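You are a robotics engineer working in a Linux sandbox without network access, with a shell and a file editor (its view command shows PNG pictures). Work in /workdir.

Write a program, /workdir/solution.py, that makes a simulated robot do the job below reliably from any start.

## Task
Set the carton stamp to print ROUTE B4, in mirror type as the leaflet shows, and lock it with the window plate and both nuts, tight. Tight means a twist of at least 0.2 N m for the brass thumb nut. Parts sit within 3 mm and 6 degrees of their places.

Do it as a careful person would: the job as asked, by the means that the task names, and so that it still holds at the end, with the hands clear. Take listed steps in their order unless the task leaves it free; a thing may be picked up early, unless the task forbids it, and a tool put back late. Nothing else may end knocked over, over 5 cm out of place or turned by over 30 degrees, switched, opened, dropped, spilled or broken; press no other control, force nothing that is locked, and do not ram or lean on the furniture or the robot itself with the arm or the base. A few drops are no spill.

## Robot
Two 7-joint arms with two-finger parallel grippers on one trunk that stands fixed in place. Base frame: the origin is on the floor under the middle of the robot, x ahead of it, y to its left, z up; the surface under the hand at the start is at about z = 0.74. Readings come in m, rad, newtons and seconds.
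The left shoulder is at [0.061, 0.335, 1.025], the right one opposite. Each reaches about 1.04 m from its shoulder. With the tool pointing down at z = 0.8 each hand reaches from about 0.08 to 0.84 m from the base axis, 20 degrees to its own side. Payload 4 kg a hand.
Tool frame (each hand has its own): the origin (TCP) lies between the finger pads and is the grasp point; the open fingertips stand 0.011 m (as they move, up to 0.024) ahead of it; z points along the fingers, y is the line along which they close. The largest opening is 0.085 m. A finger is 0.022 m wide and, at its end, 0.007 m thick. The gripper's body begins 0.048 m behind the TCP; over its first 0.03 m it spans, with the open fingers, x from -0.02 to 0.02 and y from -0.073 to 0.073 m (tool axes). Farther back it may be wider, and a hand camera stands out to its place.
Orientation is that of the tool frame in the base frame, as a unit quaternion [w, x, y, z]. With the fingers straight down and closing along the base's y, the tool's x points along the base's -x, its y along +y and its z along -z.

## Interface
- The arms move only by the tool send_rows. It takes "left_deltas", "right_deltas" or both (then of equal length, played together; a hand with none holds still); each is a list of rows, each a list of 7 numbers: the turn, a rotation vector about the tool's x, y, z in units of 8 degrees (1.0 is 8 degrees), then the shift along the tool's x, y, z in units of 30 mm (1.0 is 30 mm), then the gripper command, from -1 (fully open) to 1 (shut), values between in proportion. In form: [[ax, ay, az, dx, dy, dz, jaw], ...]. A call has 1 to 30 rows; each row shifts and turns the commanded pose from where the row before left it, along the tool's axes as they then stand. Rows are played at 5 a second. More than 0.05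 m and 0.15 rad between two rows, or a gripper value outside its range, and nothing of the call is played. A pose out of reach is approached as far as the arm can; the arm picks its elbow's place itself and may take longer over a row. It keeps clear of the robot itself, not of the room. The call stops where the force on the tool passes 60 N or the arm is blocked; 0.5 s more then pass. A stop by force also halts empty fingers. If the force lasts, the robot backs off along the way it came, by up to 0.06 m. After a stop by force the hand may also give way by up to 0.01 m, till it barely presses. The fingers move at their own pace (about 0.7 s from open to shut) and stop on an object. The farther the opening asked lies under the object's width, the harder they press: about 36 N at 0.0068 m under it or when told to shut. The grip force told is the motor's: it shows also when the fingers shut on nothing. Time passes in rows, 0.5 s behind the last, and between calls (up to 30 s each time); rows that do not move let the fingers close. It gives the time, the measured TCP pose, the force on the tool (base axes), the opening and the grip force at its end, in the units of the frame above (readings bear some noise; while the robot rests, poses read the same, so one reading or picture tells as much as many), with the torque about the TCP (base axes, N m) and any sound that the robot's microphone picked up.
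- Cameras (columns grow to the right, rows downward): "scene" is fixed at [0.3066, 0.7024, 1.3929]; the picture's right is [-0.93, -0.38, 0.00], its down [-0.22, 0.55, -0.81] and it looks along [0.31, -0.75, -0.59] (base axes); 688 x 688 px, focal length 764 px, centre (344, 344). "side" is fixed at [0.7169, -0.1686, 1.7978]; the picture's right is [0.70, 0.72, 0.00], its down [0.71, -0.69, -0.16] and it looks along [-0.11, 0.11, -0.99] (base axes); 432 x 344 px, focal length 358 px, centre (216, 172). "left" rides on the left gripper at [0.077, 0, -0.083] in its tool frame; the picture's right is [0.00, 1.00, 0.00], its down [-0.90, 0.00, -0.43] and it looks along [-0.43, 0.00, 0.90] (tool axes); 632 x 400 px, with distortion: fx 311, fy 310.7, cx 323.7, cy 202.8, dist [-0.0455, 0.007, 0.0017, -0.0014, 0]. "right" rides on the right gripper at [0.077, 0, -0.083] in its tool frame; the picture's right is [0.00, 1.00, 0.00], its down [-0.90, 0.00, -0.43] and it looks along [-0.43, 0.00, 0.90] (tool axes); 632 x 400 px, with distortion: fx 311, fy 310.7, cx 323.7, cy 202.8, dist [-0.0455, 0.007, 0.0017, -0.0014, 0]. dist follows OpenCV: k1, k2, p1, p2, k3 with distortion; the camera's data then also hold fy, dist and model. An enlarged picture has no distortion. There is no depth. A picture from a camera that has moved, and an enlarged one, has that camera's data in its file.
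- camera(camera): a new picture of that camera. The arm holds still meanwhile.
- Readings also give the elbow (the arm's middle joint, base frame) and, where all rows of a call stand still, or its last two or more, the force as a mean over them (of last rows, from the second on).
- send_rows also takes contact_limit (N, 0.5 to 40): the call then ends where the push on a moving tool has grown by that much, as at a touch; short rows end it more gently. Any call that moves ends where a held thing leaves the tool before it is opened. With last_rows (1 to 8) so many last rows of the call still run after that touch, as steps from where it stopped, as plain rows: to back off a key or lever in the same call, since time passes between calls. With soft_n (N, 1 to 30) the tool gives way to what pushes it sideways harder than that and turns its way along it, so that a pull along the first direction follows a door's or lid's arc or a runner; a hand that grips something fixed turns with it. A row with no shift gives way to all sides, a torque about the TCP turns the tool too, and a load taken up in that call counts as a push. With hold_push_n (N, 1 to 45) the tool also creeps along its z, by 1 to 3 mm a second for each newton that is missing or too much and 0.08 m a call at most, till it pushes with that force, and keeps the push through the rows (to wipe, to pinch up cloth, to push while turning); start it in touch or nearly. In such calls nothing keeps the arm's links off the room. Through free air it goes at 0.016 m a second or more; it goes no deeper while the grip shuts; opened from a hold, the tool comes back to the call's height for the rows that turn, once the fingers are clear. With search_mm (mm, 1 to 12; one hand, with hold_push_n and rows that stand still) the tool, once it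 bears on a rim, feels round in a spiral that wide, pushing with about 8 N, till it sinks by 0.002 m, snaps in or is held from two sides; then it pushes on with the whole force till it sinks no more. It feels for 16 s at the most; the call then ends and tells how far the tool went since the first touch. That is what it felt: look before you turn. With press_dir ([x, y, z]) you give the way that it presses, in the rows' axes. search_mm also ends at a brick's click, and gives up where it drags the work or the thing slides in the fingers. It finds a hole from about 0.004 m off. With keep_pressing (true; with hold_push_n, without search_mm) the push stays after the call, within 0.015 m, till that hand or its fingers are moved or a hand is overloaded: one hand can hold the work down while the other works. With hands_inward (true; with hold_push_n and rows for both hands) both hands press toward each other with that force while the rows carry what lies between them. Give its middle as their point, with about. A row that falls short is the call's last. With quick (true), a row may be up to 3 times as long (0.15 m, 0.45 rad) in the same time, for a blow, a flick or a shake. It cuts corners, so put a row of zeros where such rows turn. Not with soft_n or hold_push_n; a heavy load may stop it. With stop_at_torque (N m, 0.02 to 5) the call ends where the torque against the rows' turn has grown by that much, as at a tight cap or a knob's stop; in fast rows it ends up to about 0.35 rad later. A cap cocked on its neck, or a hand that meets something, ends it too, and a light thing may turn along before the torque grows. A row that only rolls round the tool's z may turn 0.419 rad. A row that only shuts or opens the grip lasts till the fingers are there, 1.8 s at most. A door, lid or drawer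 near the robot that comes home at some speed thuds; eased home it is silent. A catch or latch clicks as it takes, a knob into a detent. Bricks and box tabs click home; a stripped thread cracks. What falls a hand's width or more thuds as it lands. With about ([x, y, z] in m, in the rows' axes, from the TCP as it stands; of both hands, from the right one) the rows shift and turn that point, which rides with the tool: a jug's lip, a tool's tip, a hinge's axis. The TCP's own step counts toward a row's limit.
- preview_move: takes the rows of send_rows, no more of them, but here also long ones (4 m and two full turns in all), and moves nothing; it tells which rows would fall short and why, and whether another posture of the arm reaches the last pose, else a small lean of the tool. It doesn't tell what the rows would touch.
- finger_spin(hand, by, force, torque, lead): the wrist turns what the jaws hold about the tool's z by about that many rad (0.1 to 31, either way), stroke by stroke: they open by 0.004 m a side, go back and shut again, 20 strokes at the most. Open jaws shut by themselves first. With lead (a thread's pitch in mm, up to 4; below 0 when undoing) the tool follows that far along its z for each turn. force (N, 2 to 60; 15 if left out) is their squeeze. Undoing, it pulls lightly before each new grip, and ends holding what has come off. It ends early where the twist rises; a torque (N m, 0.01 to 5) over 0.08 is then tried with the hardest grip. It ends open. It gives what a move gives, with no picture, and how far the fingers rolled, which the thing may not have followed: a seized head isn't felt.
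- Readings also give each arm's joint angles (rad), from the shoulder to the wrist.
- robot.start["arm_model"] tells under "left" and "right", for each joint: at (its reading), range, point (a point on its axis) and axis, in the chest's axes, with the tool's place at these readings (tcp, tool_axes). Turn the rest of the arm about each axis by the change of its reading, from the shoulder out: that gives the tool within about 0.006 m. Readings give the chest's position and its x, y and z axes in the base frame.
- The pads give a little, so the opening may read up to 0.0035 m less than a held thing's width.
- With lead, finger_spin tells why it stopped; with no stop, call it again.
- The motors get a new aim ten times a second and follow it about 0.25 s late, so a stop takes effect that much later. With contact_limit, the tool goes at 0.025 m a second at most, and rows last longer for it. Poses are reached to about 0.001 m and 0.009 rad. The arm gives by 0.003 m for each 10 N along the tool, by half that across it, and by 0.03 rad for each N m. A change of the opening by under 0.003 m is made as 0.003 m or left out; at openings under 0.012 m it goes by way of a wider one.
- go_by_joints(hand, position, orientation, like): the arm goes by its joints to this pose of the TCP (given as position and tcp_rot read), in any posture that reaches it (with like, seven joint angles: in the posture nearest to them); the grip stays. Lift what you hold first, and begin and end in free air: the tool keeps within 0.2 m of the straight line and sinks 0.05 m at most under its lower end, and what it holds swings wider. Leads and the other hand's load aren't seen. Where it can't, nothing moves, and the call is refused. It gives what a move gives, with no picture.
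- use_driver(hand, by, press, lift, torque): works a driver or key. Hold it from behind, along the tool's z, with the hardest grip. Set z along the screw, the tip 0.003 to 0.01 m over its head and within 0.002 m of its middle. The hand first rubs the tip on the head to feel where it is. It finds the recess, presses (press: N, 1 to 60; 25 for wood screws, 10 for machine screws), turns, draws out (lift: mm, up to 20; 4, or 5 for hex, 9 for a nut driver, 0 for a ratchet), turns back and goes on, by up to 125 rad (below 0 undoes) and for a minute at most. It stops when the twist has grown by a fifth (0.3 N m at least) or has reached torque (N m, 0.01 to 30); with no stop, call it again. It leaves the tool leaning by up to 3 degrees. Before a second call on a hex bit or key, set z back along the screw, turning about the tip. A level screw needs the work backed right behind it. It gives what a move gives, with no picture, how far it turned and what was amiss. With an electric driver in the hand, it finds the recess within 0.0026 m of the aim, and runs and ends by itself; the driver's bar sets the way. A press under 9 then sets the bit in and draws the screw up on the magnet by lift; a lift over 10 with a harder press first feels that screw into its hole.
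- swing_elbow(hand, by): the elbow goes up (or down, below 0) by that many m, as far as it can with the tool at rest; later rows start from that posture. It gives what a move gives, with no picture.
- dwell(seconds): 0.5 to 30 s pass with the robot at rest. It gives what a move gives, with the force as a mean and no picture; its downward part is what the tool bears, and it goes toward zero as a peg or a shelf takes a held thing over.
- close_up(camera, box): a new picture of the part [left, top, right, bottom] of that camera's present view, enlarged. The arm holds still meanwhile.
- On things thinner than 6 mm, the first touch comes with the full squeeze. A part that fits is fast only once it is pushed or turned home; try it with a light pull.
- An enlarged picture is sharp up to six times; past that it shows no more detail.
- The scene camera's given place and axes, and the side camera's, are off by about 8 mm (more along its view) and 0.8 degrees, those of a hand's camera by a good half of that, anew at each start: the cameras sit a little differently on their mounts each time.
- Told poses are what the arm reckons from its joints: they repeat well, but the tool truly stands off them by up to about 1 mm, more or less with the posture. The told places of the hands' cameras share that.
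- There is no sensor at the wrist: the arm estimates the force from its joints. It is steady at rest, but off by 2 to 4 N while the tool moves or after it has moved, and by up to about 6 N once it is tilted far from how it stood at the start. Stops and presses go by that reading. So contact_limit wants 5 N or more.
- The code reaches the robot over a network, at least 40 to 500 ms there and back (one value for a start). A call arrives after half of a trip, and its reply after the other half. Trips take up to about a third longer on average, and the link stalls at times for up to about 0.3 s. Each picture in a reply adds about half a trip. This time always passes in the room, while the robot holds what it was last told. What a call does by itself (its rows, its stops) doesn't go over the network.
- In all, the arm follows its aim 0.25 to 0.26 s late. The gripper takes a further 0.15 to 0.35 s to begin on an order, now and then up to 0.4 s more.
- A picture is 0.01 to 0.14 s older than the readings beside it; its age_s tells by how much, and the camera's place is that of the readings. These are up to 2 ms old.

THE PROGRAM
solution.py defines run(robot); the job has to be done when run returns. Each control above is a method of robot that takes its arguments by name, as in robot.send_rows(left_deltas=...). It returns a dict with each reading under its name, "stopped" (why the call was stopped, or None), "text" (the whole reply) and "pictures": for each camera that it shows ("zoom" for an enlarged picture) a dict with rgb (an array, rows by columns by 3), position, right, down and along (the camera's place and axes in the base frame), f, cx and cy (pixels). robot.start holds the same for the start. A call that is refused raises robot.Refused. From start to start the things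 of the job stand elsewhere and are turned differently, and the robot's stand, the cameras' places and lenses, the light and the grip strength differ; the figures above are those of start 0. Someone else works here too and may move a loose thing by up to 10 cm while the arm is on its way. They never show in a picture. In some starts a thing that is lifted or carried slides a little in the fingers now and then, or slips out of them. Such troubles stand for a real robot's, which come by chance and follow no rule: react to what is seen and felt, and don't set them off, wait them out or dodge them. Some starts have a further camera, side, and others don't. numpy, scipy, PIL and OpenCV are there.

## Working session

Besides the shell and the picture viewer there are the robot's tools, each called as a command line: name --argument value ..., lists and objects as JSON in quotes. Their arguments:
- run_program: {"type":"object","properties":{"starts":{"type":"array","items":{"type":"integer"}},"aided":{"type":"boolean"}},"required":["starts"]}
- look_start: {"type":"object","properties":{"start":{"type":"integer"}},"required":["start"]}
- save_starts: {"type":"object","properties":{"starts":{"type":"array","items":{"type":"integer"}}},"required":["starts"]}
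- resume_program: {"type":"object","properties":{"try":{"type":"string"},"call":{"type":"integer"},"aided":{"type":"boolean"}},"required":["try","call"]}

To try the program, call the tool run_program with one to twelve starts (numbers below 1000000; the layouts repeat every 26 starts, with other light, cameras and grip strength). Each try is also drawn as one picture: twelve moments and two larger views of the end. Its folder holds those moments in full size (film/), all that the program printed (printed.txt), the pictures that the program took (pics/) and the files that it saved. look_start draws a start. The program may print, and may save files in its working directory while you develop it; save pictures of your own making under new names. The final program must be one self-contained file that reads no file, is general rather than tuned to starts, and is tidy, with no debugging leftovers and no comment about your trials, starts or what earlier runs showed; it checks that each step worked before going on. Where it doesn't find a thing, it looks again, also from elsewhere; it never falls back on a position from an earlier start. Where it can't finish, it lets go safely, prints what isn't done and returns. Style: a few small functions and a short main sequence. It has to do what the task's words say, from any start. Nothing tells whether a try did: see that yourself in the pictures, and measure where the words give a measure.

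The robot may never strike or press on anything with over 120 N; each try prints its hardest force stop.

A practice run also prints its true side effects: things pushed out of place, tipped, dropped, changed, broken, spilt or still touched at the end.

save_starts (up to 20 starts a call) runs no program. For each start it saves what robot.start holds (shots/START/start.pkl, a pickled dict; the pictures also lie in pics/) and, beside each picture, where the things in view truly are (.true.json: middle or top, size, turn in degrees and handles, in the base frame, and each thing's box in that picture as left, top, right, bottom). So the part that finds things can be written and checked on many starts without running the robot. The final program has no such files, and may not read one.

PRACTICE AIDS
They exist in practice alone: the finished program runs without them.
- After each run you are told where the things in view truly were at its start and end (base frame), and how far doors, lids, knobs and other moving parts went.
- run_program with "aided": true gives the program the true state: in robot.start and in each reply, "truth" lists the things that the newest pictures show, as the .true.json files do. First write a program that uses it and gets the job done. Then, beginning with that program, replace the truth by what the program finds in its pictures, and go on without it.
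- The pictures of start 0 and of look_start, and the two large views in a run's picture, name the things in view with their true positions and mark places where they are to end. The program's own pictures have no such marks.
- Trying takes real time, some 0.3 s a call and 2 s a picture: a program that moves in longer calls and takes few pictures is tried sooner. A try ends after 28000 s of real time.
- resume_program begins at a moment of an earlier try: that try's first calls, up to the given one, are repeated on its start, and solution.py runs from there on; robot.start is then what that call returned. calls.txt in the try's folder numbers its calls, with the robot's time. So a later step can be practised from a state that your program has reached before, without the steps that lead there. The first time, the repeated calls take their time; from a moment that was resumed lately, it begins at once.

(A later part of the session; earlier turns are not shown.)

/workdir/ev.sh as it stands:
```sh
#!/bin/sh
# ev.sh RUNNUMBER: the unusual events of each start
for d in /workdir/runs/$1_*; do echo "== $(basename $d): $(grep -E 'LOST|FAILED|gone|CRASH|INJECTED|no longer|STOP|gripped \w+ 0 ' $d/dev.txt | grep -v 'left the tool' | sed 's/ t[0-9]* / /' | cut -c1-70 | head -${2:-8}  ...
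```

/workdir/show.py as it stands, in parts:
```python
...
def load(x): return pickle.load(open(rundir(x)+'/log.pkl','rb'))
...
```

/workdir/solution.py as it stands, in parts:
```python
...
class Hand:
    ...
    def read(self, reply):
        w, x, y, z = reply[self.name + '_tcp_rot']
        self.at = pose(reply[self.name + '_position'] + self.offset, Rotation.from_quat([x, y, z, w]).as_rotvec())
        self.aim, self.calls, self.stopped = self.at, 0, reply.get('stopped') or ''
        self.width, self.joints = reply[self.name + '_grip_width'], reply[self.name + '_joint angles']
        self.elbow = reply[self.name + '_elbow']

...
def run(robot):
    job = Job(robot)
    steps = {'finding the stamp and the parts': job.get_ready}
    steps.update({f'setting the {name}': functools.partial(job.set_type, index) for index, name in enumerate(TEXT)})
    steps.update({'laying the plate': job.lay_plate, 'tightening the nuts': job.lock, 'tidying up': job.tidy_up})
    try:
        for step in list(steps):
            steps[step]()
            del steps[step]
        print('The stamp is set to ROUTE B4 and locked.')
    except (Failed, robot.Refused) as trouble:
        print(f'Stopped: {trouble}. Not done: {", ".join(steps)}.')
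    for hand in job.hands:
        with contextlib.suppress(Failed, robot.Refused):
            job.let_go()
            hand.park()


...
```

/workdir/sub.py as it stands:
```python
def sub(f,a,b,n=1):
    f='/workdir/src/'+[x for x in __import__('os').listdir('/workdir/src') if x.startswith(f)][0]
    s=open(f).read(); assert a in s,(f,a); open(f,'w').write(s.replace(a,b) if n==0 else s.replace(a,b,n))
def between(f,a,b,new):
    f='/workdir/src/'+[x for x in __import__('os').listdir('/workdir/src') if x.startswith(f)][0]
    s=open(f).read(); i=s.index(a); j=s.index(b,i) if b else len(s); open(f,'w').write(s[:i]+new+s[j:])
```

run_program --starts '[2991,2994,2997,3007,2990,3004,3001,3010,3002,3012,3014,3000]' --aided true

```text
start 2991: the program ran to its end; ended at 1310 s after 396 calls; force stops 0; side effects: none; picture: runs/029_start2991/film.png
truly, at the start (base frame, m): letter r block middle [0.475, 0.241, 0.758], turned -18.0 degrees; letter o block middle [0.447, -0.06, 0.758], turned 121.0 degrees; letter u block middle [0.678, -0.246, 0.758], turned -18.0 degrees; letter t block middle [0.724, 0.359, 0.758], turned -56.0 degrees; letter e block middle [0.719, -0.144, 0.758], turned -32.0 degrees; letter b block middle [0.51, 0.077, 0.758], turned -80.0 degrees; figure four block middle [0.586, -0.249, 0.758], turned 73.0 degrees; window plate middle [0.845, 0.07, 0.757], turned -90.0 degrees; brass thumb nut middle [0.574, 0.011, 0.746], turned -83.0 degrees; brass thumb nut middle [0.628, -0.102, 0.746], turned 81.0 degrees; carton stamp middle [0.715, 0.07, 0.795], turned -90.0 degrees
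truly, at the end (base frame, m): letter r block middle [0.714, 0.007, 0.832], turned -90.0 degrees; letter o block middle [0.714, 0.028, 0.832], turned -90.0 degrees; letter u block middle [0.714, 0.049, 0.832], turned -90.0 degrees; letter t block middle [0.714, 0.07, 0.832], turned -90.0 degrees; letter e block middle [0.714, 0.091, 0.832], turned -90.0 degrees; letter b block middle [0.714, 0.112, 0.832], turned -90.0 degrees; figure four block middle [0.714, 0.133, 0.832], turned -90.0 degrees; window plate middle [0.714, 0.07, 0.829], turned -90.0 degrees; brass thumb nut middle [0.714, 0.182, 0.838], turned -123.0 degrees; brass thumb nut middle [0.715, -0.042, 0.838], turned 91.0 degrees; black thumb nut middle [0.625, 0.582, 0.746], turned 90.0 degrees; figure two block middle [0.725, 0.27, 0.758], turned -96.0 degrees; black thumb nut middle [0.625, 0.64, 0.746], turned 90.0 degrees; figure seven block middle [0.685, -0.19, 0.758], turned -95.0 degrees; black thumb nut middle [0.683, 0.582, 0.746], turned 90.0 degrees; black thumb nut middle [0.683, 0.64, 0.746], turned 90.0 degrees
The stamp is set to ROUTE B4 and locked.

start 2994: the program ran to its end; ended at 1251 s after 381 calls; force stops 0; side effects: none; picture: runs/029_start2994/film.png
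truly, at the start (base frame, m): letter r block middle [0.525, 0.165, 0.758], turned 27.0 degrees; letter o block middle [0.643, -0.299, 0.758], turned 102.0 degrees; letter u block middle [0.511, -0.135, 0.758], turned -109.0 degrees; letter t block middle [0.737, 0.377, 0.758], turned 115.0 degrees; letter e block middle [0.466, 0.002, 0.758], turned 7.0 degrees; letter b block middle [0.616, 0.148, 0.758], turned -164.0 degrees; figure four block middle [0.693, -0.137, 0.758], turned 31.0 degrees; window plate middle [0.845, 0.07, 0.757], turned -90.0 degrees; brass thumb nut middle [0.64, 0.024, 0.746], turned 112.0 degrees; brass thumb nut middle [0.783, 0.214, 0.746], turned -52.0 degrees
truly, at the end (base frame, m): letter r block middle [0.715, 0.006, 0.832], turned -90.0 degrees; letter o block middle [0.715, 0.028, 0.832], turned -90.0 degrees; letter u block middle [0.715, 0.048, 0.832], turned -90.0 degrees; letter t block middle [0.715, 0.07, 0.832], turned -90.0 degrees; letter e block middle [0.715, 0.091, 0.832], turned -90.0 degrees; letter b block middle [0.715, 0.111, 0.832], turned -90.0 degrees; figure four block middle [0.715, 0.132, 0.832], turned -90.0 degrees; window plate middle [0.715, 0.07, 0.829], turned -90.0 degrees; brass thumb nut middle [0.715, -0.042, 0.838], turned 14.0 degrees; brass thumb nut middle [0.715, 0.182, 0.838], turned -149.0 degrees; black thumb nut middle [0.625, 0.582, 0.746], turned 90.0 degrees; figure two block middle [0.725, 0.27, 0.758], turned -96.0 degrees; black thumb nut middle [0.625, 0.64, 0.746], turned 90.0 degrees; black thumb nut middle [0.683, 0.582, 0.746], turned 90.0 degrees; figure seven block middle [0.685, -0.19, 0.758], turned -95.0 degrees; black thumb nut middle [0.683, 0.64, 0.746], turned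 90.0 degrees
The stamp is set to ROUTE B4 and locked.

start 2997: the program ran to its end; ended at 1223 s after 368 calls; force stops 0; side effects: none; picture: runs/029_start2997/film.png
truly, at the start (base frame, m): letter r block middle [0.561, 0.288, 0.758], turned 158.0 degrees; letter o block middle [0.743, -0.333, 0.758], turned -68.0 degrees; letter u block middle [0.572, -0.226, 0.758], turned 71.0 degrees; letter t block middle [0.744, 0.247, 0.758], turned 99.0 degrees; letter e block middle [0.566, -0.078, 0.758], turned -120.0 degrees; letter b block middle [0.55, 0.065, 0.758], turned 104.0 degrees; figure four block middle [0.749, -0.243, 0.758], turned 130.0 degrees; window plate middle [0.845, -0.03, 0.757], turned -90.0 degrees; brass thumb nut middle [0.607, 0.068, 0.746], turned -97.0 degrees; brass thumb nut middle [0.548, 0.123, 0.746], turned -36.0 degrees; figure seven block middle [0.685, -0.29, 0.758], turned -95.0 degrees; carton stamp middle [0.715, -0.03, 0.795], turned -90.0 degrees; figure two block middle [0.725, 0.17, 0.758], turned -96.0 degrees
truly, at the end (base frame, m): letter r block middle [0.714, -0.093, 0.832], turned -90.0 degrees; letter o block middle [0.714, -0.072, 0.832], turned -90.0 degrees; letter u block middle [0.714, -0.051, 0.832], turned -90.0 degrees; letter t block middle [0.714, -0.03, 0.832], turned -90.0 degrees; letter e block middle [0.714, -0.009, 0.832], turned -90.0 degrees; letter b block middle [0.714, 0.012, 0.832], turned -90.0 degrees; figure four block middle [0.715, 0.033, 0.832], turned -90.0 degrees; window plate middle [0.714, -0.031, 0.829], turned -90.0 degrees; brass thumb nut middle [0.715, -0.142, 0.838], turned -82.0 degrees; brass thumb nut middle [0.715, 0.082, 0.838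], turned -70.0 degrees; black thumb nut middle [0.625, 0.482, 0.746], turned 90.0 degrees; black thumb nut middle [0.625, 0.54, 0.746], turned 90.0 degrees; black thumb nut middle [0.683, 0.482, 0.746], turned 90.0 degrees; figure seven block middle [0.685, -0.29, 0.758], turned -95.0 degrees; black thumb nut middle [0.683, 0.54, 0.746], turned 90.0 degrees; arch beam middle [0.747, 0.453, 0.748], turned -90.0 degrees
The stamp is set to ROUTE B4 and locked.

start 3007: the program ran to its end; ended at 1186 s after 390 calls; force stops 0; side effects: none; picture: runs/029_start3007/film.png
truly, at the start (base frame, m): letter r block middle [0.609, 0.206, 0.758], turned -74.0 degrees; letter o block middle [0.784, 0.11, 0.758], turned -88.0 degrees; letter u block middle [0.578, 0.15, 0.758], turned 162.0 degrees; letter t block middle [0.629, 0.32, 0.758], turned 2.0 degrees; letter e block middle [0.641, 0.101, 0.758], turned 163.0 degrees; letter b block middle [0.537, 0.232, 0.758], turned 69.0 degrees; figure four block middle [0.745, -0.178, 0.758], turned -88.0 degrees; window plate middle [0.845, 0.07, 0.757], turned -90.0 degrees; brass thumb nut middle [0.617, -0.141, 0.746], turned 150.0 degrees; brass thumb nut middle [0.591, 0.052, 0.746], turned -15.0 degrees; figure seven block middle [0.685, -0.19, 0.758], turned -95.0 degrees; carton stamp middle [0.715, 0.07, 0.795], turned -90.0 degrees
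truly, at the end (base frame, m): letter r block middle [0.715, 0.007, 0.832], turned -91.0 degrees; letter o block middle [0.715, 0.028, 0.832], turned -91.0 degrees; letter u block middle [0.715, 0.048, 0.832], turned -90.0 degrees; letter t block middle [0.715, 0.07, 0.832], turned -91.0 degrees; letter e block middle [0.716, 0.091, 0.832], turned -90.0 degrees; letter b block middle [0.716, 0.112, 0.832], turned -90.0 degrees; figure four block middle [0.715, 0.133, 0.832], turned -91.0 degrees; window plate middle [0.715, 0.069, 0.829], turned -90.0 degrees; brass thumb nut middle [0.715, -0.042, 0.838], turned 161.0 degrees; brass thumb nut middle [0.715, 0.182, 0.838], turned -57.0 degrees; black thumb nut middle [0.625, 0.582, 0.746], turned 90.0 degrees; figure two block middle [0.725, 0.27, 0.758], turned -96.0 degrees; black thumb nut middle [0.625, 0.64, 0.746], turned 90.0 degrees; figure seven block middle [0.685, -0.19, 0.758], turned -95.0 degrees; black thumb nut middle [0.683, 0.582, 0.746], turned 90.0 degrees; black thumb nut middle [0.683, 0.64, 0.746], turned 90.0 degrees
The stamp is set to ROUTE B4 and locked.

start 2990: the program ran to its end; ended at 1120 s after 356 calls; force stops 0; side effects: none; picture: runs/029_start2990/film.png
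truly, at the start (base frame, m): letter r block middle [0.757, 0.256, 0.758], turned 67.0 degrees; letter o block middle [0.566, -0.081, 0.758], turned -172.0 degrees; letter u block middle [0.575, -0.205, 0.758], turned -36.0 degrees; letter t block middle [0.505, 0.314, 0.758], turned 169.0 degrees; letter e block middle [0.798, -0.314, 0.758], turned 180.0 degrees; letter b block middle [0.571, 0.135, 0.758], turned 108.0 degrees; figure four block middle [0.546, -0.016, 0.758], turned -115.0 degrees; window plate middle [0.795, -0.03, 0.757], turned -90.0 degrees; brass thumb nut middle [0.496, 0.164, 0.746], turned -94.0 degrees; brass thumb nut middle [0.499, -0.194, 0.746], turned 141.0 degrees; figure seven block middle [0.635, -0.29, 0.758], turned -95.0 degrees; figure two block middle [0.675, 0.17, 0.758], turned -96.0 degrees; carton stamp middle [0.665, -0.03, 0.795], turned -90.0 degrees
truly, at the end (base frame, m): letter r block middle [0.664, -0.093, 0.832], turned -90.0 degrees; letter o block middle [0.664, -0.072, 0.832], turned -90.0 degrees; letter u block middle [0.665, -0.051, 0.832], turned -90.0 degrees; letter t block middle [0.664, -0.029, 0.832], turned -89.0 degrees; letter e block middle [0.664, -0.008, 0.832], turned -90.0 degrees; letter b block middle [0.664, 0.013, 0.832], turned -89.0 degrees; figure four block middle [0.664, 0.034, 0.832], turned -89.0 degrees; window plate middle [0.664, -0.03, 0.829], turned -90.0 degrees; brass thumb nut middle [0.664, 0.083, 0.838], turned -146.0 degrees; brass thumb nut middle [0.665, -0.141, 0.838], turned 176.0 degrees; black thumb nut middle [0.575, 0.482, 0.746], turned 90.0 degrees; black thumb nut middle [0.575, 0.54, 0.746], turned 90.0 degrees; figure seven block middle [0.635,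 -0.29, 0.758], turned -95.0 degrees; black thumb nut middle [0.633, 0.482, 0.746], turned 90.0 degrees; black thumb nut middle [0.633, 0.54, 0.746], turned 90.0 degrees; arch beam middle [0.697, 0.453, 0.748], turned -90.0 degrees
The stamp is set to ROUTE B4 and locked.

start 3004: the program ran to its end; ended at 1426 s after 444 calls; force stops 0; side effects: none; picture: runs/029_start3004/film.png
truly, at the start (base frame, m): letter r block middle [0.68, 0.26, 0.758], turned 76.0 degrees; letter o block middle [0.475, -0.044, 0.758], turned 32.0 degrees; letter u block middle [0.739, 0.122, 0.758], turned 179.0 degrees; letter t block middle [0.561, -0.118, 0.758], turned -180.0 degrees; letter e block middle [0.602, -0.088, 0.758], turned -31.0 degrees; letter b block middle [0.565, 0.23, 0.758], turned 31.0 degrees; figure four block middle [0.474, -0.161, 0.758], turned 57.0 degrees; window plate middle [0.795, -0.03, 0.757], turned -90.0 degrees; brass thumb nut middle [0.56, 0.162, 0.746], turned -54.0 degrees; brass thumb nut middle [0.478, 0.049, 0.746], turned -138.0 degrees; figure two block middle [0.675, 0.17, 0.758], turned -96.0 degrees; carton stamp middle [0.665, -0.03, 0.795], turned -90.0 degrees; letter a block middle [0.755, 0.17, 0.758], turned -88.0 degrees; arch post middle [0.77, 0.408, 0.817], turned 90.0 degrees; black thumb nut middle [0.575, 0.482, 0.746], turned 90.0 degrees; black thumb nut middle [0.633, 0.482, 0.746], turned 90.0 degrees
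truly, at the end (base frame, m): letter r block middle [0.664, -0.092, 0.832], turned -91.0 degrees; letter o block middle [0.665, -0.072, 0.832], turned -90.0 degrees; letter u block middle [0.665, -0.05, 0.832], turned -90.0 degrees; letter t block middle [0.665, -0.03, 0.832], turned -91.0 degrees; letter e block middle [0.665, -0.009, 0.832], turned -90.0 degrees; letter b block middle [0.665, 0.013, 0.832], turned -90.0 degrees; figure four block middle [0.665, 0.033, 0.832], turned -89.0 degrees; window plate middle [0.665, -0.031, 0.829], turned -90.0 degrees; brass thumb nut middle [0.665, -0.142, 0.838], turned -69.0 degrees; brass thumb nut middle [0.665, 0.082, 0.838], turned -16.0 degrees; black thumb nut middle [0.575, 0.482, 0.746], turned 90.0 degrees; black thumb nut middle [0.575, 0.54, 0.746], turned 90.0 degrees; figure seven block middle [0.635, -0.29, 0.758], turned -95.0 degrees; black thumb nut middle [0.633, 0.482, 0.746], turned 90.0 degrees; black thumb nut middle [0.633, 0.54, 0.746], turned 90.0 degrees; arch beam middle [0.697, 0.453, 0.748], turned -90.0 degrees
The stamp is set to ROUTE B4 and locked.

start 3001: the program ran to its end; ended at 1154 s after 344 calls; force stops 0; side effects: none; picture: runs/029_start3001/film.png
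truly, at the start (base frame, m): letter r block middle [0.456, 0.191, 0.758], turned -15.0 degrees; letter o block middle [0.664, -0.092, 0.758], turned -72.0 degrees; letter u block middle [0.439, 0.084, 0.758], turned -19.0 degrees; letter t block middle [0.732, 0.199, 0.758], turned -171.0 degrees; letter e block middle [0.879, -0.168, 0.758], turned 31.0 degrees; letter b block middle [0.676, 0.377, 0.758], turned -131.0 degrees; figure four block middle [0.545, 0.165, 0.758], turned -121.0 degrees; window plate middle [0.8, 0.115, 0.757], turned -90.0 degrees; brass thumb nut middle [0.578, 0.048, 0.746], turned 5.0 degrees; brass thumb nut middle [0.581, 0.275, 0.746], turned -66.0 degrees; figure seven block middle [0.635, -0.14, 0.758], turned -95.0 degrees; carton stamp middle [0.665, 0.12, 0.795], turned -90.0 degrees
truly, at the end (base frame, m): letter r block middle [0.664, 0.057, 0.832], turned -90.0 degrees; letter o block middle [0.665, 0.078, 0.832], turned -90.0 degrees; letter u block middle [0.665, 0.099, 0.832], turned -90.0 degrees; letter t block middle [0.665, 0.12, 0.832], turned -91.0 degrees; letter e block middle [0.665, 0.141, 0.832], turned -89.0 degrees; letter b block middle [0.665, 0.163, 0.832], turned -90.0 degrees; figure four block middle [0.665, 0.183, 0.832], turned -90.0 degrees; window plate middle [0.664, 0.12, 0.829], turned -90.0 degrees; brass thumb nut middle [0.665, 0.009, 0.838], turned -6.0 degrees; brass thumb nut middle [0.665, 0.233, 0.838], turned -131.0 degrees; figure two block middle [0.675, 0.32, 0.758], turned -96.0 degrees; black thumb nut middle [0.575, 0.632, 0.746], turned 90.0 degrees; black thumb nut middle [0.633, 0.632, 0.746], turned 90.0 degrees; figure seven block middle [0.635, -0.14, 0.758],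 turned -95.0 degrees; carton stamp middle [0.665, 0.121, 0.795], turned -90.0 degrees; letter a block middle [0.755, 0.32, 0.758], turned -88.0 degrees
The stamp is set to ROUTE B4 and locked.

start 3010: the program ran to its end; ended at 1368 s after 427 calls; force stops 0; side effects: none; picture: runs/029_start3010/film.png
truly, at the start (base frame, m): letter r block middle [0.729, 0.376, 0.758], turned -62.0 degrees; letter o block middle [0.524, 0.021, 0.758], turned 176.0 degrees; letter u block middle [0.743, -0.151, 0.758], turned 171.0 degrees; letter t block middle [0.734, 0.266, 0.758], turned 122.0 degrees; letter e block middle [0.635, -0.271, 0.758], turned 107.0 degrees; letter b block middle [0.678, 0.442, 0.758], turned 137.0 degrees; figure four block middle [0.713, -0.085, 0.758], turned -83.0 degrees; window plate middle [0.798, 0.12, 0.757], turned -89.0 degrees; brass thumb nut middle [0.54, 0.106, 0.746], turned -23.0 degrees; brass thumb nut middle [0.571, 0.266, 0.746], turned -160.0 degrees; carton stamp middle [0.665, 0.12, 0.795], turned -90.0 degrees; figure seven block middle [0.635, -0.14, 0.758], turned -95.0 degrees; figure two block middle [0.675, 0.32, 0.758], turned -96.0 degrees
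truly, at the end (base frame, m): letter r block middle [0.664, 0.057, 0.832], turned -90.0 degrees; letter o block middle [0.665, 0.078, 0.832], turned -90.0 degrees; letter u block middle [0.664, 0.099, 0.832], turned -90.0 degrees; letter t block middle [0.665, 0.12, 0.832], turned -90.0 degrees; letter e block middle [0.665, 0.141, 0.832], turned -90.0 degrees; letter b block middle [0.665, 0.162, 0.832], turned -90.0 degrees; figure four block middle [0.665, 0.183, 0.832], turned -90.0 degrees; window plate middle [0.664, 0.12, 0.829], turned -90.0 degrees; brass thumb nut middle [0.665, 0.008, 0.838], turned 1.0 degrees; brass thumb nut middle [0.665, 0.232, 0.838], turned 131.0 degrees; figure two block middle [0.675, 0.32, 0.758], turned -96.0 degrees; black thumb nut middle [0.575, 0.632, 0.746], turned 90.0 degrees; black thumb nut middle [0.633, 0.632, 0.746], turned 90.0 degrees; figure seven block middle [0.635, -0.14, 0.758], turned -95.0 degrees; carton stamp middle [0.665, 0.12, 0.795], turned -90.0 degrees; letter a block middle [0.755, 0.32, 0.758], turned -88.0 degrees
The stamp is set to ROUTE B4 and locked.

start 3002: the program ran to its end; ended at 1187 s after 370 calls; force stops 0; side effects: none; picture: runs/029_start3002/film.png
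truly, at the start (base frame, m): letter r block middle [0.624, 0.229, 0.758], turned 130.0 degrees; letter o block middle [0.72, -0.186, 0.758], turned -69.0 degrees; letter u block middle [0.539, 0.015, 0.758], turned -152.0 degrees; letter t block middle [0.927, 0.295, 0.758], turned -133.0 degrees; letter e block middle [0.558, 0.084, 0.758], turned -17.0 degrees; letter b block middle [0.636, 0.334, 0.758], turned 17.0 degrees; figure four block middle [0.59, -0.163, 0.758], turned 144.0 degrees; window plate middle [0.795, 0.02, 0.757], turned -90.0 degrees; brass thumb nut middle [0.487, 0.148, 0.746], turned 116.0 degrees; brass thumb nut middle [0.56, -0.077, 0.746], turned 18.0 degrees; figure seven block middle [0.635, -0.24, 0.758], turned -95.0 degrees; carton stamp middle [0.665, 0.02, 0.795], turned -90.0 degrees
truly, at the end (base frame, m): letter r block middle [0.664, -0.042, 0.832], turned -90.0 degrees; letter o block middle [0.665, -0.021, 0.832], turned -90.0 degrees; letter u block middle [0.664, 0.0, 0.832], turned -90.0 degrees; letter t block middle [0.665, 0.021, 0.832], turned -90.0 degrees; letter e block middle [0.664, 0.041, 0.832], turned -90.0 degrees; letter b block middle [0.664, 0.063, 0.832], turned -90.0 degrees; figure four block middle [0.664, 0.084, 0.832], turned -90.0 degrees; window plate middle [0.664, 0.02, 0.829], turned -90.0 degrees; brass thumb nut middle [0.664, 0.132, 0.838], turned 74.0 degrees; brass thumb nut middle [0.665, -0.092, 0.838], turned 37.0 degrees; black thumb nut middle [0.575, 0.532, 0.746], turned 90.0 degrees; black thumb nut middle [0.575, 0.59, 0.746], turned 90.0 degrees; figure seven block middle [0.635, -0.24, 0.758], turned -95.0 degrees; black thumb nut middle [0.633, 0.532, 0.746], turned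 90.0 degrees; black thumb nut middle [0.633, 0.59, 0.746], turned 90.0 degrees; figure two block middle [0.675, 0.22, 0.758], turned -96.0 degrees
The stamp is set to ROUTE B4 and locked.

start 3012: the program ran to its end; ended at 1194 s after 399 calls; force stops 0; side effects: none; picture: runs/029_start3012/film.png
truly, at the start (base frame, m): letter r block middle [0.566, 0.066, 0.758], turned -38.0 degrees; letter o block middle [0.521, -0.173, 0.758], turned -73.0 degrees; letter u block middle [0.586, 0.008, 0.758], turned -87.0 degrees; letter t block middle [0.536, 0.225, 0.758], turned 142.0 degrees; letter e block middle [0.74, -0.112, 0.758], turned 35.0 degrees; letter b block middle [0.707, 0.321, 0.758], turned 157.0 degrees; figure four block middle [0.693, -0.184, 0.758], turned -95.0 degrees; window plate middle [0.795, 0.02, 0.757], turned -90.0 degrees; brass thumb nut middle [0.484, -0.073, 0.746], turned -173.0 degrees; brass thumb nut middle [0.582, -0.041, 0.746], turned -26.0 degrees; carton stamp middle [0.665, 0.02, 0.795], turned -90.0 degrees; figure seven block middle [0.635, -0.24, 0.758], turned -95.0 degrees; figure two block middle [0.675, 0.22, 0.758], turned -96.0 degrees
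truly, at the end (base frame, m): letter r block middle [0.664, -0.044, 0.832], turned -90.0 degrees; letter o block middle [0.665, -0.022, 0.832], turned -90.0 degrees; letter u block middle [0.665, -0.001, 0.832], turned -89.0 degrees; letter t block middle [0.665, 0.02, 0.832], turned -90.0 degrees; letter e block middle [0.665, 0.041, 0.832], turned -90.0 degrees; letter b block middle [0.664, 0.062, 0.832], turned -90.0 degrees; figure four block middle [0.664, 0.083, 0.832], turned -90.0 degrees; window plate middle [0.664, 0.02, 0.829], turned -90.0 degrees; brass thumb nut middle [0.664, 0.132, 0.838], turned 146.0 degrees; brass thumb nut middle [0.665, -0.092, 0.838], turned -94.0 degrees; black thumb nut middle [0.575, 0.532, 0.746], turned 90.0 degrees; black thumb nut middle [0.575, 0.59, 0.746], turned 90.0 degrees; figure seven block middle [0.635, -0.24, 0.758], turned -95.0 degrees; black thumb nut middle [0.633, 0.532, 0.746], turned 90.0 degrees; black thumb nut middle [0.633, 0.59, 0.746], turned 90.0 degrees; arch beam middle [0.697, 0.503, 0.748], turned -90.0 degrees
The stamp is set to ROUTE B4 and locked.

start 3014: the program ran to its end; ended at 1380 s after 422 calls; force stops 0; side effects: none; picture: runs/029_start3014/film.png
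truly, at the start (base frame, m): letter r block middle [0.638, 0.287, 0.758], turned 87.0 degrees; letter o block middle [0.564, 0.096, 0.758], turned 54.0 degrees; letter u block middle [0.546, -0.052, 0.758], turned -59.0 degrees; letter t block middle [0.734, 0.129, 0.758], turned 170.0 degrees; letter e block middle [0.604, -0.337, 0.758], turned -1.0 degrees; letter b block middle [0.589, 0.198, 0.758], turned 44.0 degrees; figure four block middle [0.876, -0.224, 0.758], turned 131.0 degrees; window plate middle [0.795, 0.02, 0.757], turned -90.0 degrees; brass thumb nut middle [0.758, -0.169, 0.746], turned 83.0 degrees; brass thumb nut middle [0.561, -0.2, 0.746], turned 155.0 degrees; carton stamp middle [0.665, 0.02, 0.795], turned -90.0 degrees; figure seven block middle [0.635, -0.24, 0.758], turned -95.0 degrees; figure two block middle [0.675, 0.22, 0.758], turned -96.0 degrees
truly, at the end (base frame, m): letter r block middle [0.664, -0.043, 0.832], turned -90.0 degrees; letter o block middle [0.665, -0.022, 0.832], turned -89.0 degrees; letter u block middle [0.665, -0.001, 0.832], turned -90.0 degrees; letter t block middle [0.665, 0.02, 0.832], turned -90.0 degrees; letter e block middle [0.664, 0.041, 0.832], turned -90.0 degrees; letter b block middle [0.665, 0.062, 0.832], turned -90.0 degrees; figure four block middle [0.665, 0.083, 0.832], turned -90.0 degrees; window plate middle [0.664, 0.019, 0.829], turned -90.0 degrees; brass thumb nut middle [0.665, -0.092, 0.838], turned 14.0 degrees; brass thumb nut middle [0.665, 0.132, 0.838], turned 29.0 degrees; black thumb nut middle [0.575, 0.532, 0.746], turned 90.0 degrees; black thumb nut middle [0.575, 0.59, 0.746], turned 90.0 degrees; figure seven block middle [0.635, -0.24, 0.758], turned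 -95.0 degrees; black thumb nut middle [0.633, 0.532, 0.746], turned 90.0 degrees; black thumb nut middle [0.633, 0.59, 0.746], turned 90.0 degrees; arch beam middle [0.697, 0.503, 0.748], turned -90.0 degrees
The stamp is set to ROUTE B4 and locked.

start 3000: the program ran to its end; ended at 1186 s after 398 calls; force stops 0; side effects: none; picture: runs/029_start3000/film.png
truly, at the start (base frame, m): letter r block middle [0.671, 0.306, 0.758], turned -130.0 degrees; letter o block middle [0.728, -0.081, 0.758], turned -107.0 degrees; letter u block middle [0.573, -0.07, 0.758], turned 106.0 degrees; letter t block middle [0.739, 0.034, 0.758], turned 56.0 degrees; letter e block middle [0.624, -0.364, 0.758], turned -172.0 degrees; letter b block middle [0.533, 0.046, 0.758], turned 163.0 degrees; figure four block middle [0.499, -0.12, 0.758], turned 64.0 degrees; window plate middle [0.795, 0.02, 0.757], turned -90.0 degrees; brass thumb nut middle [0.522, -0.013, 0.746], turned 41.0 degrees; brass thumb nut middle [0.532, 0.152, 0.746], turned 26.0 degrees; carton stamp middle [0.665, 0.02, 0.795], turned -90.0 degrees; figure two block middle [0.675, 0.22, 0.758], turned -96.0 degrees; figure seven block middle [0.635, -0.24, 0.758], turned -95.0 degrees
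truly, at the end (base frame, m): letter r block middle [0.664, -0.043, 0.832], turned -91.0 degrees; letter o block middle [0.665, -0.022, 0.832], turned -90.0 degrees; letter u block middle [0.665, -0.001, 0.832], turned -90.0 degrees; letter t block middle [0.665, 0.02, 0.832], turned -90.0 degrees; letter e block middle [0.665, 0.041, 0.832], turned -90.0 degrees; letter b block middle [0.665, 0.062, 0.832], turned -90.0 degrees; figure four block middle [0.665, 0.083, 0.832], turned -90.0 degrees; window plate middle [0.665, 0.02, 0.829], turned -90.0 degrees; brass thumb nut middle [0.665, -0.091, 0.838], turned 57.0 degrees; brass thumb nut middle [0.665, 0.133, 0.838], turned -12.0 degrees; black thumb nut middle [0.575, 0.532, 0.746], turned 90.0 degrees; black thumb nut middle [0.575, 0.59, 0.746], turned 90.0 degrees; figure seven block middle [0.635, -0.24, 0.758], turned -95.0 degrees; black thumb nut middle [0.633, 0.532, 0.746], turned 90.0 degrees; black thumb nut middle [0.633, 0.59, 0.746], turned 90.0 degrees; figure two block middle [0.675, 0.22, 0.758], turned -96.0 degrees
The stamp is set to ROUTE B4 and locked.
```

```bash
cd /workdir; ./ev.sh 029; for d in runs/029_*; do echo "$(basename $d): heights $(grep ' height ' $d/dev.txt | awk '{printf "%.1f ",$4}') | twists $(grep ' spin 7 ' $d/dev.txt | grep -oE '[0-9.]+ N m' | tr -d 'N m' | tr '\n' ' ') | n7=$(grep -c ' spin 7 ' $d/dev.txt)"; done
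```

```text
== 029_start2990: 
== 029_start2991: 
== 029_start2994: 
== 029_start2997: 
== 029_start3000: 
== 029_start3001: 
== 029_start3002: 
== 029_start3004: #193 LOST 4 [ 0.618 -0.011  0.929];#287 LOST nut [0.476 0.049 0.876];
== 029_start3007: #307 gripped nut 0 [-0.3  0.2 -0. ];
== 029_start3010: #255 LOST nut [0.61  0.052 0.929];#269 LOST nut [0.571 0.265 0.849];
== 029_start3012: 
== 029_start3014: 
029_start2990: heights -1.3 -2.0 -1.6 -1.1 -1.8  | twists  | n7=4
029_start2991: heights -0.3 -2.2 -0.5 -1.2 -0.8  | twists  | n7=4
029_start2994: heights -0.9 -1.8 -1.0 -0.7 -1.3  | twists  | n7=4
029_start2997: heights -0.1 -1.8 -0.5 -0.5 -0.9  | twists  | n7=4
029_start3000: heights -1.0 -2.2 -0.7 -1.3 -1.1  | twists  | n7=4
029_start3001: heights -0.3 -1.8 -0.5 -0.5 -0.7  | twists  | n7=4
029_start3002: heights 0.2 -1.0 -0.2 0.2 -0.3  | twists  | n7=4
029_start3004: heights -0.2 -2.1 -0.5 -1.2 -0.8  | twists  | n7=4
029_start3007: heights -1.4 -1.9 -1.5 -1.0 -1.9  | twists  | n7=4
029_start3010: heights -0.3 -1.4 -0.6 -0.4 -0.6  | twists  | n7=4
029_start3012: heights -0.3 -1.4 -0.5 -0.5 -0.8  | twists  | n7=4
029_start3014: heights -1.3 -2.7 -0.6 -1.5 -0.9  | twists  | n7=4
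```

View /workdir/runs/029_start2997/film.png

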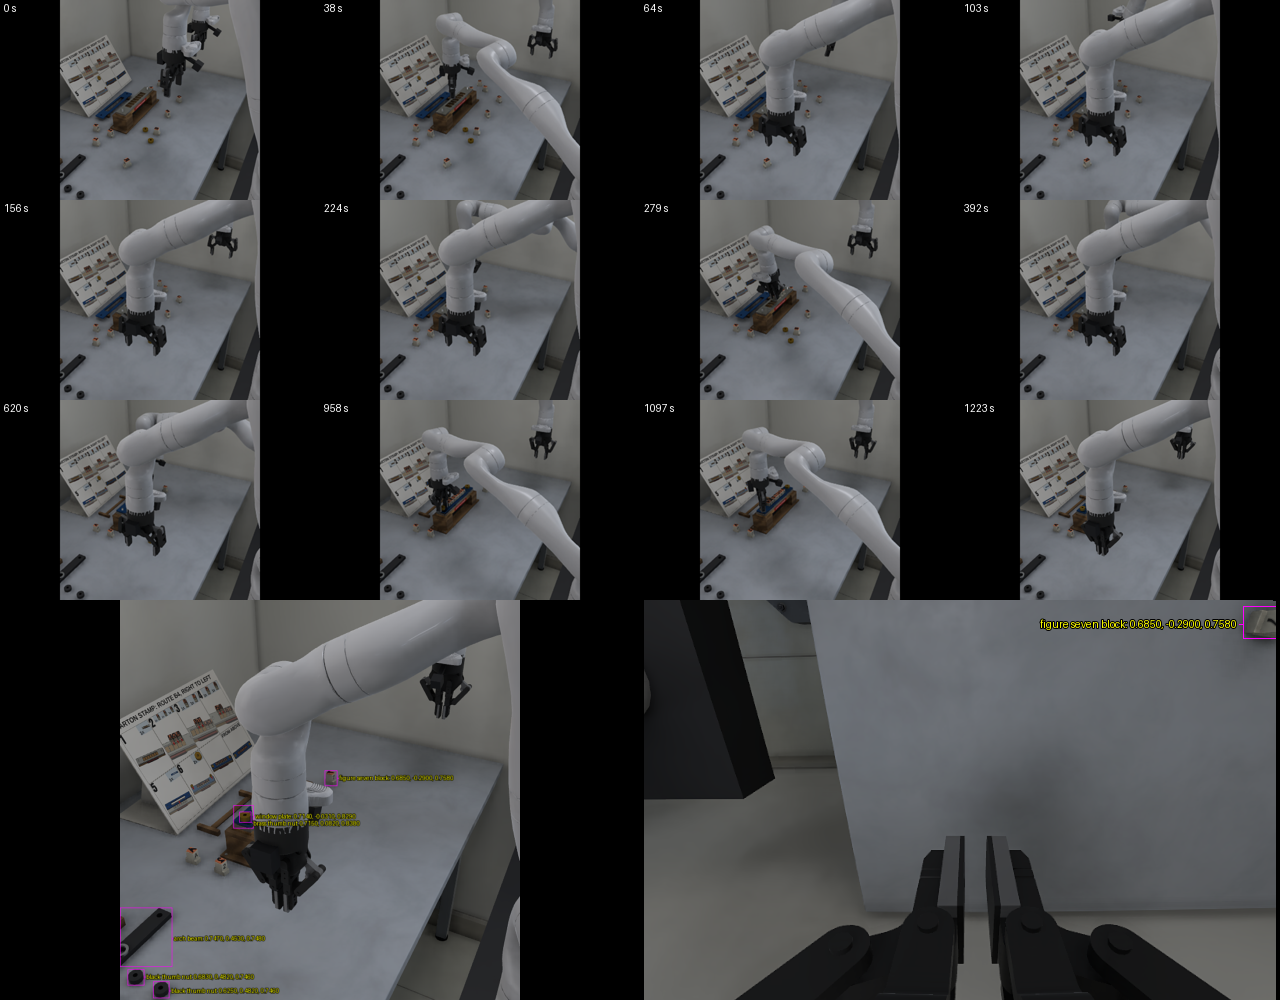

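```bash
cd /workdir; grep ' spin ' runs/029_start2997/dev.txt | cut -c1-170; cat > t51.py <<'E'
import sys,glob,pickle,re
for p in sorted(glob.glob(f'runs/{sys.argv[1]}_*')):
    d=pickle.load(open(p+'/log.pkl','rb')); out=[]
    for e in d['log']:
        if e[0]=='finger_spin' and e[2]['by']==7:
            r=e[3]; h=e[2]['hand']; out.append('%s %.1frad [%s]'%(h[0],r['fingers rolled'],(r.get('stopped') or '')[:60]))
    print(p[9:],' | '.join(out))
E
python t51.py 029 | cut -c1-330; sed -n '/#29[0-9] /,/#33[0-9] /p' runs/029_start3007/dev.txt | cut -c1-140 | head -30
```

```text
#246 t549 spin 12.5 0.06 12.5  0.0383 62.72
#254 t620 spin 12.5 0.06 12.5  0.0383 58.32
#262 t694 spin 12.5 0.06 12.5  0.0389 58.82
#270 t742 spin 12.5 0.06 4.625 the twist at the wrist rose to the torque asked for 0.0389 59.82
#281 t788 spin -5.5 1 -5.498  0.0389 61.72
#298 t889 spin 12.5 0.06 12.5  0.0381 63.5
#304 t958 spin 12.5 0.06 11.87  0.0359 57.8
#310 t1033 spin 12.5 0.06 11.87  0.0359 58.5
#316 t1058 spin 12.5 0.06 0.297 the twist at the wrist rose to the torque asked for 0.0359 60.1
#327 t1097 spin 7 0.35 2.269 the twist at the wrist rose to the torque asked for 0.0392 59.4
#335 t1129 spin 7 0.35 0.89 the twist at the wrist rose to the torque asked for 0.0392 60.62
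#343 t1158 spin 7 0.35 0.017 the twist at the wrist rose to the torque asked for 0.0365 60
#351 t1187 spin 7 0.35 0.017 the twist at the wrist rose to the torque asked for 0.0373 60.92
start2990 l 2.2rad [the twist at the wrist rose to the torque asked for] | r 0.2rad [the twist at the wrist rose to the torque asked for] | l 0.6rad [the twist at the wrist rose to the torque asked for] | r 0.4rad [the twist at the wrist rose to the torque asked for]
start2991 l 2.5rad [the twist at the wrist rose to the torque asked for] | r 0.9rad [the twist at the wrist rose to the torque asked for] | l 0.2rad [the twist at the wrist rose to the torque asked for] | r 0.3rad [the twist at the wrist rose to the torque asked for]
start2994 l 2.1rad [the twist at the wrist rose to the torque asked for] | r 0.8rad [the twist at the wrist rose to the torque asked for] | l 0.8rad [the twist at the wrist rose to the torque asked for] | r 0.0rad [the twist at the wrist rose to the torque asked for]
start2997 l 2.3rad [the twist at the wrist rose to the torque asked for] | r 0.9rad [the twist at the wrist rose to the torque asked for] | l 0.0rad [the twist at the wrist rose to the torque asked for] | r 0.0rad [the twist at the wrist rose to the torque asked for]
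start3000 l 2.2rad [the twist at the wrist rose to the torque asked for] | r 1.1rad [the twist at the wrist rose to the torque asked for] | l 0.8rad [the twist at the wrist rose to the torque asked for] | r 0.0rad [the twist at the wrist rose to the torque asked for]
start3001 l 1.8rad [the twist at the wrist rose to the torque asked for] | l 1.1rad [the twist at the wrist rose to the torque asked for] | l 0.3rad [the twist at the wrist rose to the torque asked for] | l 0.2rad [the twist at the wrist rose to the torque asked for]
start3002 l 2.3rad [the twist at the wrist rose to the torque asked for] | r 1.0rad [the twist at the wrist rose to the torque asked for] | l 0.8rad [the twist at the wrist rose to the torque asked for] | r 0.4rad [the twist at the wrist rose to the torque asked for]
start3004 l 2.8rad [the twist at the wrist rose to the torque asked for] | r 1.1rad [the twist at the wrist rose to the torque asked for] | l 0.8rad [the twist at the wrist rose to the torque asked for] | r 0.4rad [the twist at the wrist rose to the torque asked for]
start3007 l 2.1rad [the twist at the wrist rose to the torque asked for] | r 0.3rad [the twist at the wrist rose to the torque asked for] | l 0.5rad [the twist at the wrist rose to the torque asked for] | r 0.4rad [the twist at the wrist rose to the torque asked for]
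start3010 l 2.1rad [the twist at the wrist rose to the torque asked for] | l 1.0rad [the twist at the wrist rose to the torque asked for] | l 0.4rad [the twist at the wrist rose to the torque asked for] | l 0.2rad [the twist at the wrist rose to the torque asked for]
start3012 l 1.8rad [the twist at the wrist rose to the torque asked for] | r 0.3rad [the twist at the wrist rose to the torque asked for] | l 0.2rad [the twist at the wrist rose to the torque asked for] | r 0.8rad [the twist at the wrist rose to the torque asked for]
start3014 l 3.6rad [the twist at the wrist rose to the torque asked for] | r 1.0rad [the twist at the wrist rose to the torque asked for] | l 0.9rad [the twist at the wrist rose to the torque asked for] | r 0.2rad [the twist at the wrist rose to the torque asked for]
#290 t733 height -1.903
#295 t766 spin -5.5 1 -5.498  0.0381 61.31
#295 t766 plan nut left True 0.001717 0.0255 0 0 [0.592 0.052 0.746]
#303 t778 nut 0.9671 1 0.7222
#303 t778 seen nut (5.401e-05 0)
#307 t786 gripped nut 0 [-0.3  0.2 -0. ]
#313 t796 nut 0.9719 1 0.8611
#313 t796 strays nut ()
#313 t796 plan nut left True 0.001739 0.0255 0 0 [0.6   0.104 0.746]
#318 t802 nut 0.9603 1 0.7222
#318 t802 seen nut (0.000325 0)
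#322 t810 gripped nut 0.0239 [-0.2 -0.3 -0.7]
#326 t818 touch [0. 0.] [-0.1 -0.3 -0.8] 6.5
#327 t888 spin 12.5 0.06 12.5  0.036 62.25
#333 t955 spin 12.5 0.06 11.87  0.036 58.35
```

```bash
cd /workdir; cp -r src tmp/src_029; cat > build.sh <<'E'
#!/bin/sh
cd /workdir
if [ "$1" = final ]; then cat src/[a-y]_*.py | grep -vE '^\s*note\(' > solution.py; else cat src/[a-z]_*.py > solution.py; fi
python -m py_compile solution.py; rm -rf __pycache__; wc -l solution.py
E
./build.sh final; grep -nE '\bnote\(' solution.py; awk 'length>120{print FILENAME": "FNR": "length}' solution.py; python -m pyflakes solution.py 2>&1 | head; python -m flake8 --version 2>&1 | head -1; grep -nE 'open\(|pickle|truth|import ' solution.py; tail -c 300 solution.py | cat -A | tail -4
python - <<'E'
import ast,re,collections
src=open('/workdir/solution.py').read(); t=ast.parse(src)
names=collections.Counter(re.findall(r'[A-Za-z_]\w*',src))
print('once:',[n.name for n in ast.walk(t) if isinstance(n,(ast.FunctionDef,ast.ClassDef)) and names[n.name]<2])
for n in t.body:
    if isinstance(n,ast.Assign):
        for x in ast.walk(n.targets[0]):
            if isinstance(x,ast.Name) and names[x.id]<2: print('unused const',x.id)
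for f in ast.walk(t):
    if isinstance(f,ast.FunctionDef):
        st={x.id for x in ast.walk(f) if isinstance(x,ast.Name) and isinstance(x.ctx,ast.Store)}|{a.arg for a in f.args.args}
        ld={x.id for x in ast.walk(f) if isinstance(x,ast.Name) and isinstance(x.ctx,ast.Load)}
        if st-ld-{'_','self'}: print(f.name,st-ld)
L=sorted(((f.end_lineno-f.lineno+1,f.name) for f in ast.walk(t) if isinstance(f,ast.FunctionDef)),reverse=True); print(len(L),L[:8])
E
grep -nE '^\s*#' solution.py | grep -v -- '-----'
```

```text
1377 solution.py
847:    def note(self, new):
1043:                    bench.note(plate)
1054:                        bench.note(thing)
1068:            self.bench.note(thing)
python3.13: No module named pyflakes
python3.13: No module named flake8
6:import contextlib
7:import functools
8:import itertools
9:import re
10:from dataclasses import dataclass
12:import cv2
13:import numpy as np
14:from numpy.linalg import inv, norm
15:from scipy.optimize import least_squares
16:from scipy.spatial import ConvexHull
17:from scipy.spatial.transform import Rotation
    for hand in job.hands:$
        with contextlib.suppress(Failed, robot.Refused):$
            job.let_go()$
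            hand.park()$
once: []
136 [(48, 'find_stray'), (34, 'pick'), (33, 'grasps'), (26, 'plan'), (26, 'bring'), (25, 'run_down'), (20, 'calibrate'), (19, 'pinches')]
300:        # A fit that is one pocket off has a share of 6/7 at the most.
417:        # The stamp's top is itself a little creamy.
420:        # Dark grey may be a finger or deep shade, which tell nothing.
618:            # The readings scatter round the commanded pose, so they correct it only in part.
690:        # The tool's readings stand a little off the camera's; they are brought in line with those.
765:    # A nut is too small to be caught by the corner of a tilted finger.
790:        # A far plate is reached by rolling the tool.
823:# Other ways than upright to set a fallen thing down, with their costs. A leaning thing drops flat.
882:            # Its flat faces look like wood, so that colour counts where the bare table lies behind.
914:        # Beyond the ground that the job's things stand on, the room is not known.
934:            # A lying thing is best stood up with its top toward the robot.
1138:    # The thing may have slid down between the fingers, and fingers that reach below it land first.
1181:            # It may have caught the thread, so it is not pulled off but turned where it is.
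1203:        # The pads centre and square the thing; along them it stays as it stood.
1277:            # The fingertips land on the stamp first; from there the studs guide the plate down.
1308:            # Lost right over the stud, it may have landed on it.
```

```bash
cd /workdir; python - <<'E'
from sub import *
sub('f',"    except (Failed, robot.Refused) as trouble:\n        print(f'Stopped","    except Exception as trouble:\n        print(f'Stopped")
E
./build.sh final; tail -19 solution.py; md5sum solution.py; cp solution.py tmp/final_a.py
```

```text
1377 solution.py
                self.bring(name, lambda hand: [home], set_down)


def run(robot):
    job = Job(robot)
    steps = {'finding the stamp and the parts': job.get_ready}
    steps.update({f'setting the {name}': functools.partial(job.set_type, index) for index, name in enumerate(TEXT)})
    steps.update({'laying the plate': job.lay_plate, 'tightening the nuts': job.lock, 'tidying up': job.tidy_up})
    try:
        for step in list(steps):
            steps[step]()
            del steps[step]
        print('The stamp is set to ROUTE B4 and locked.')
    except Exception as trouble:
        print(f'Stopped: {trouble}. Not done: {", ".join(steps)}.')
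    for hand in job.hands:
        with contextlib.suppress(Failed, robot.Refused):
            job.let_go()
            hand.park()
7c59ed157ea259d8f0c2f2f428089cfc  solution.py
```

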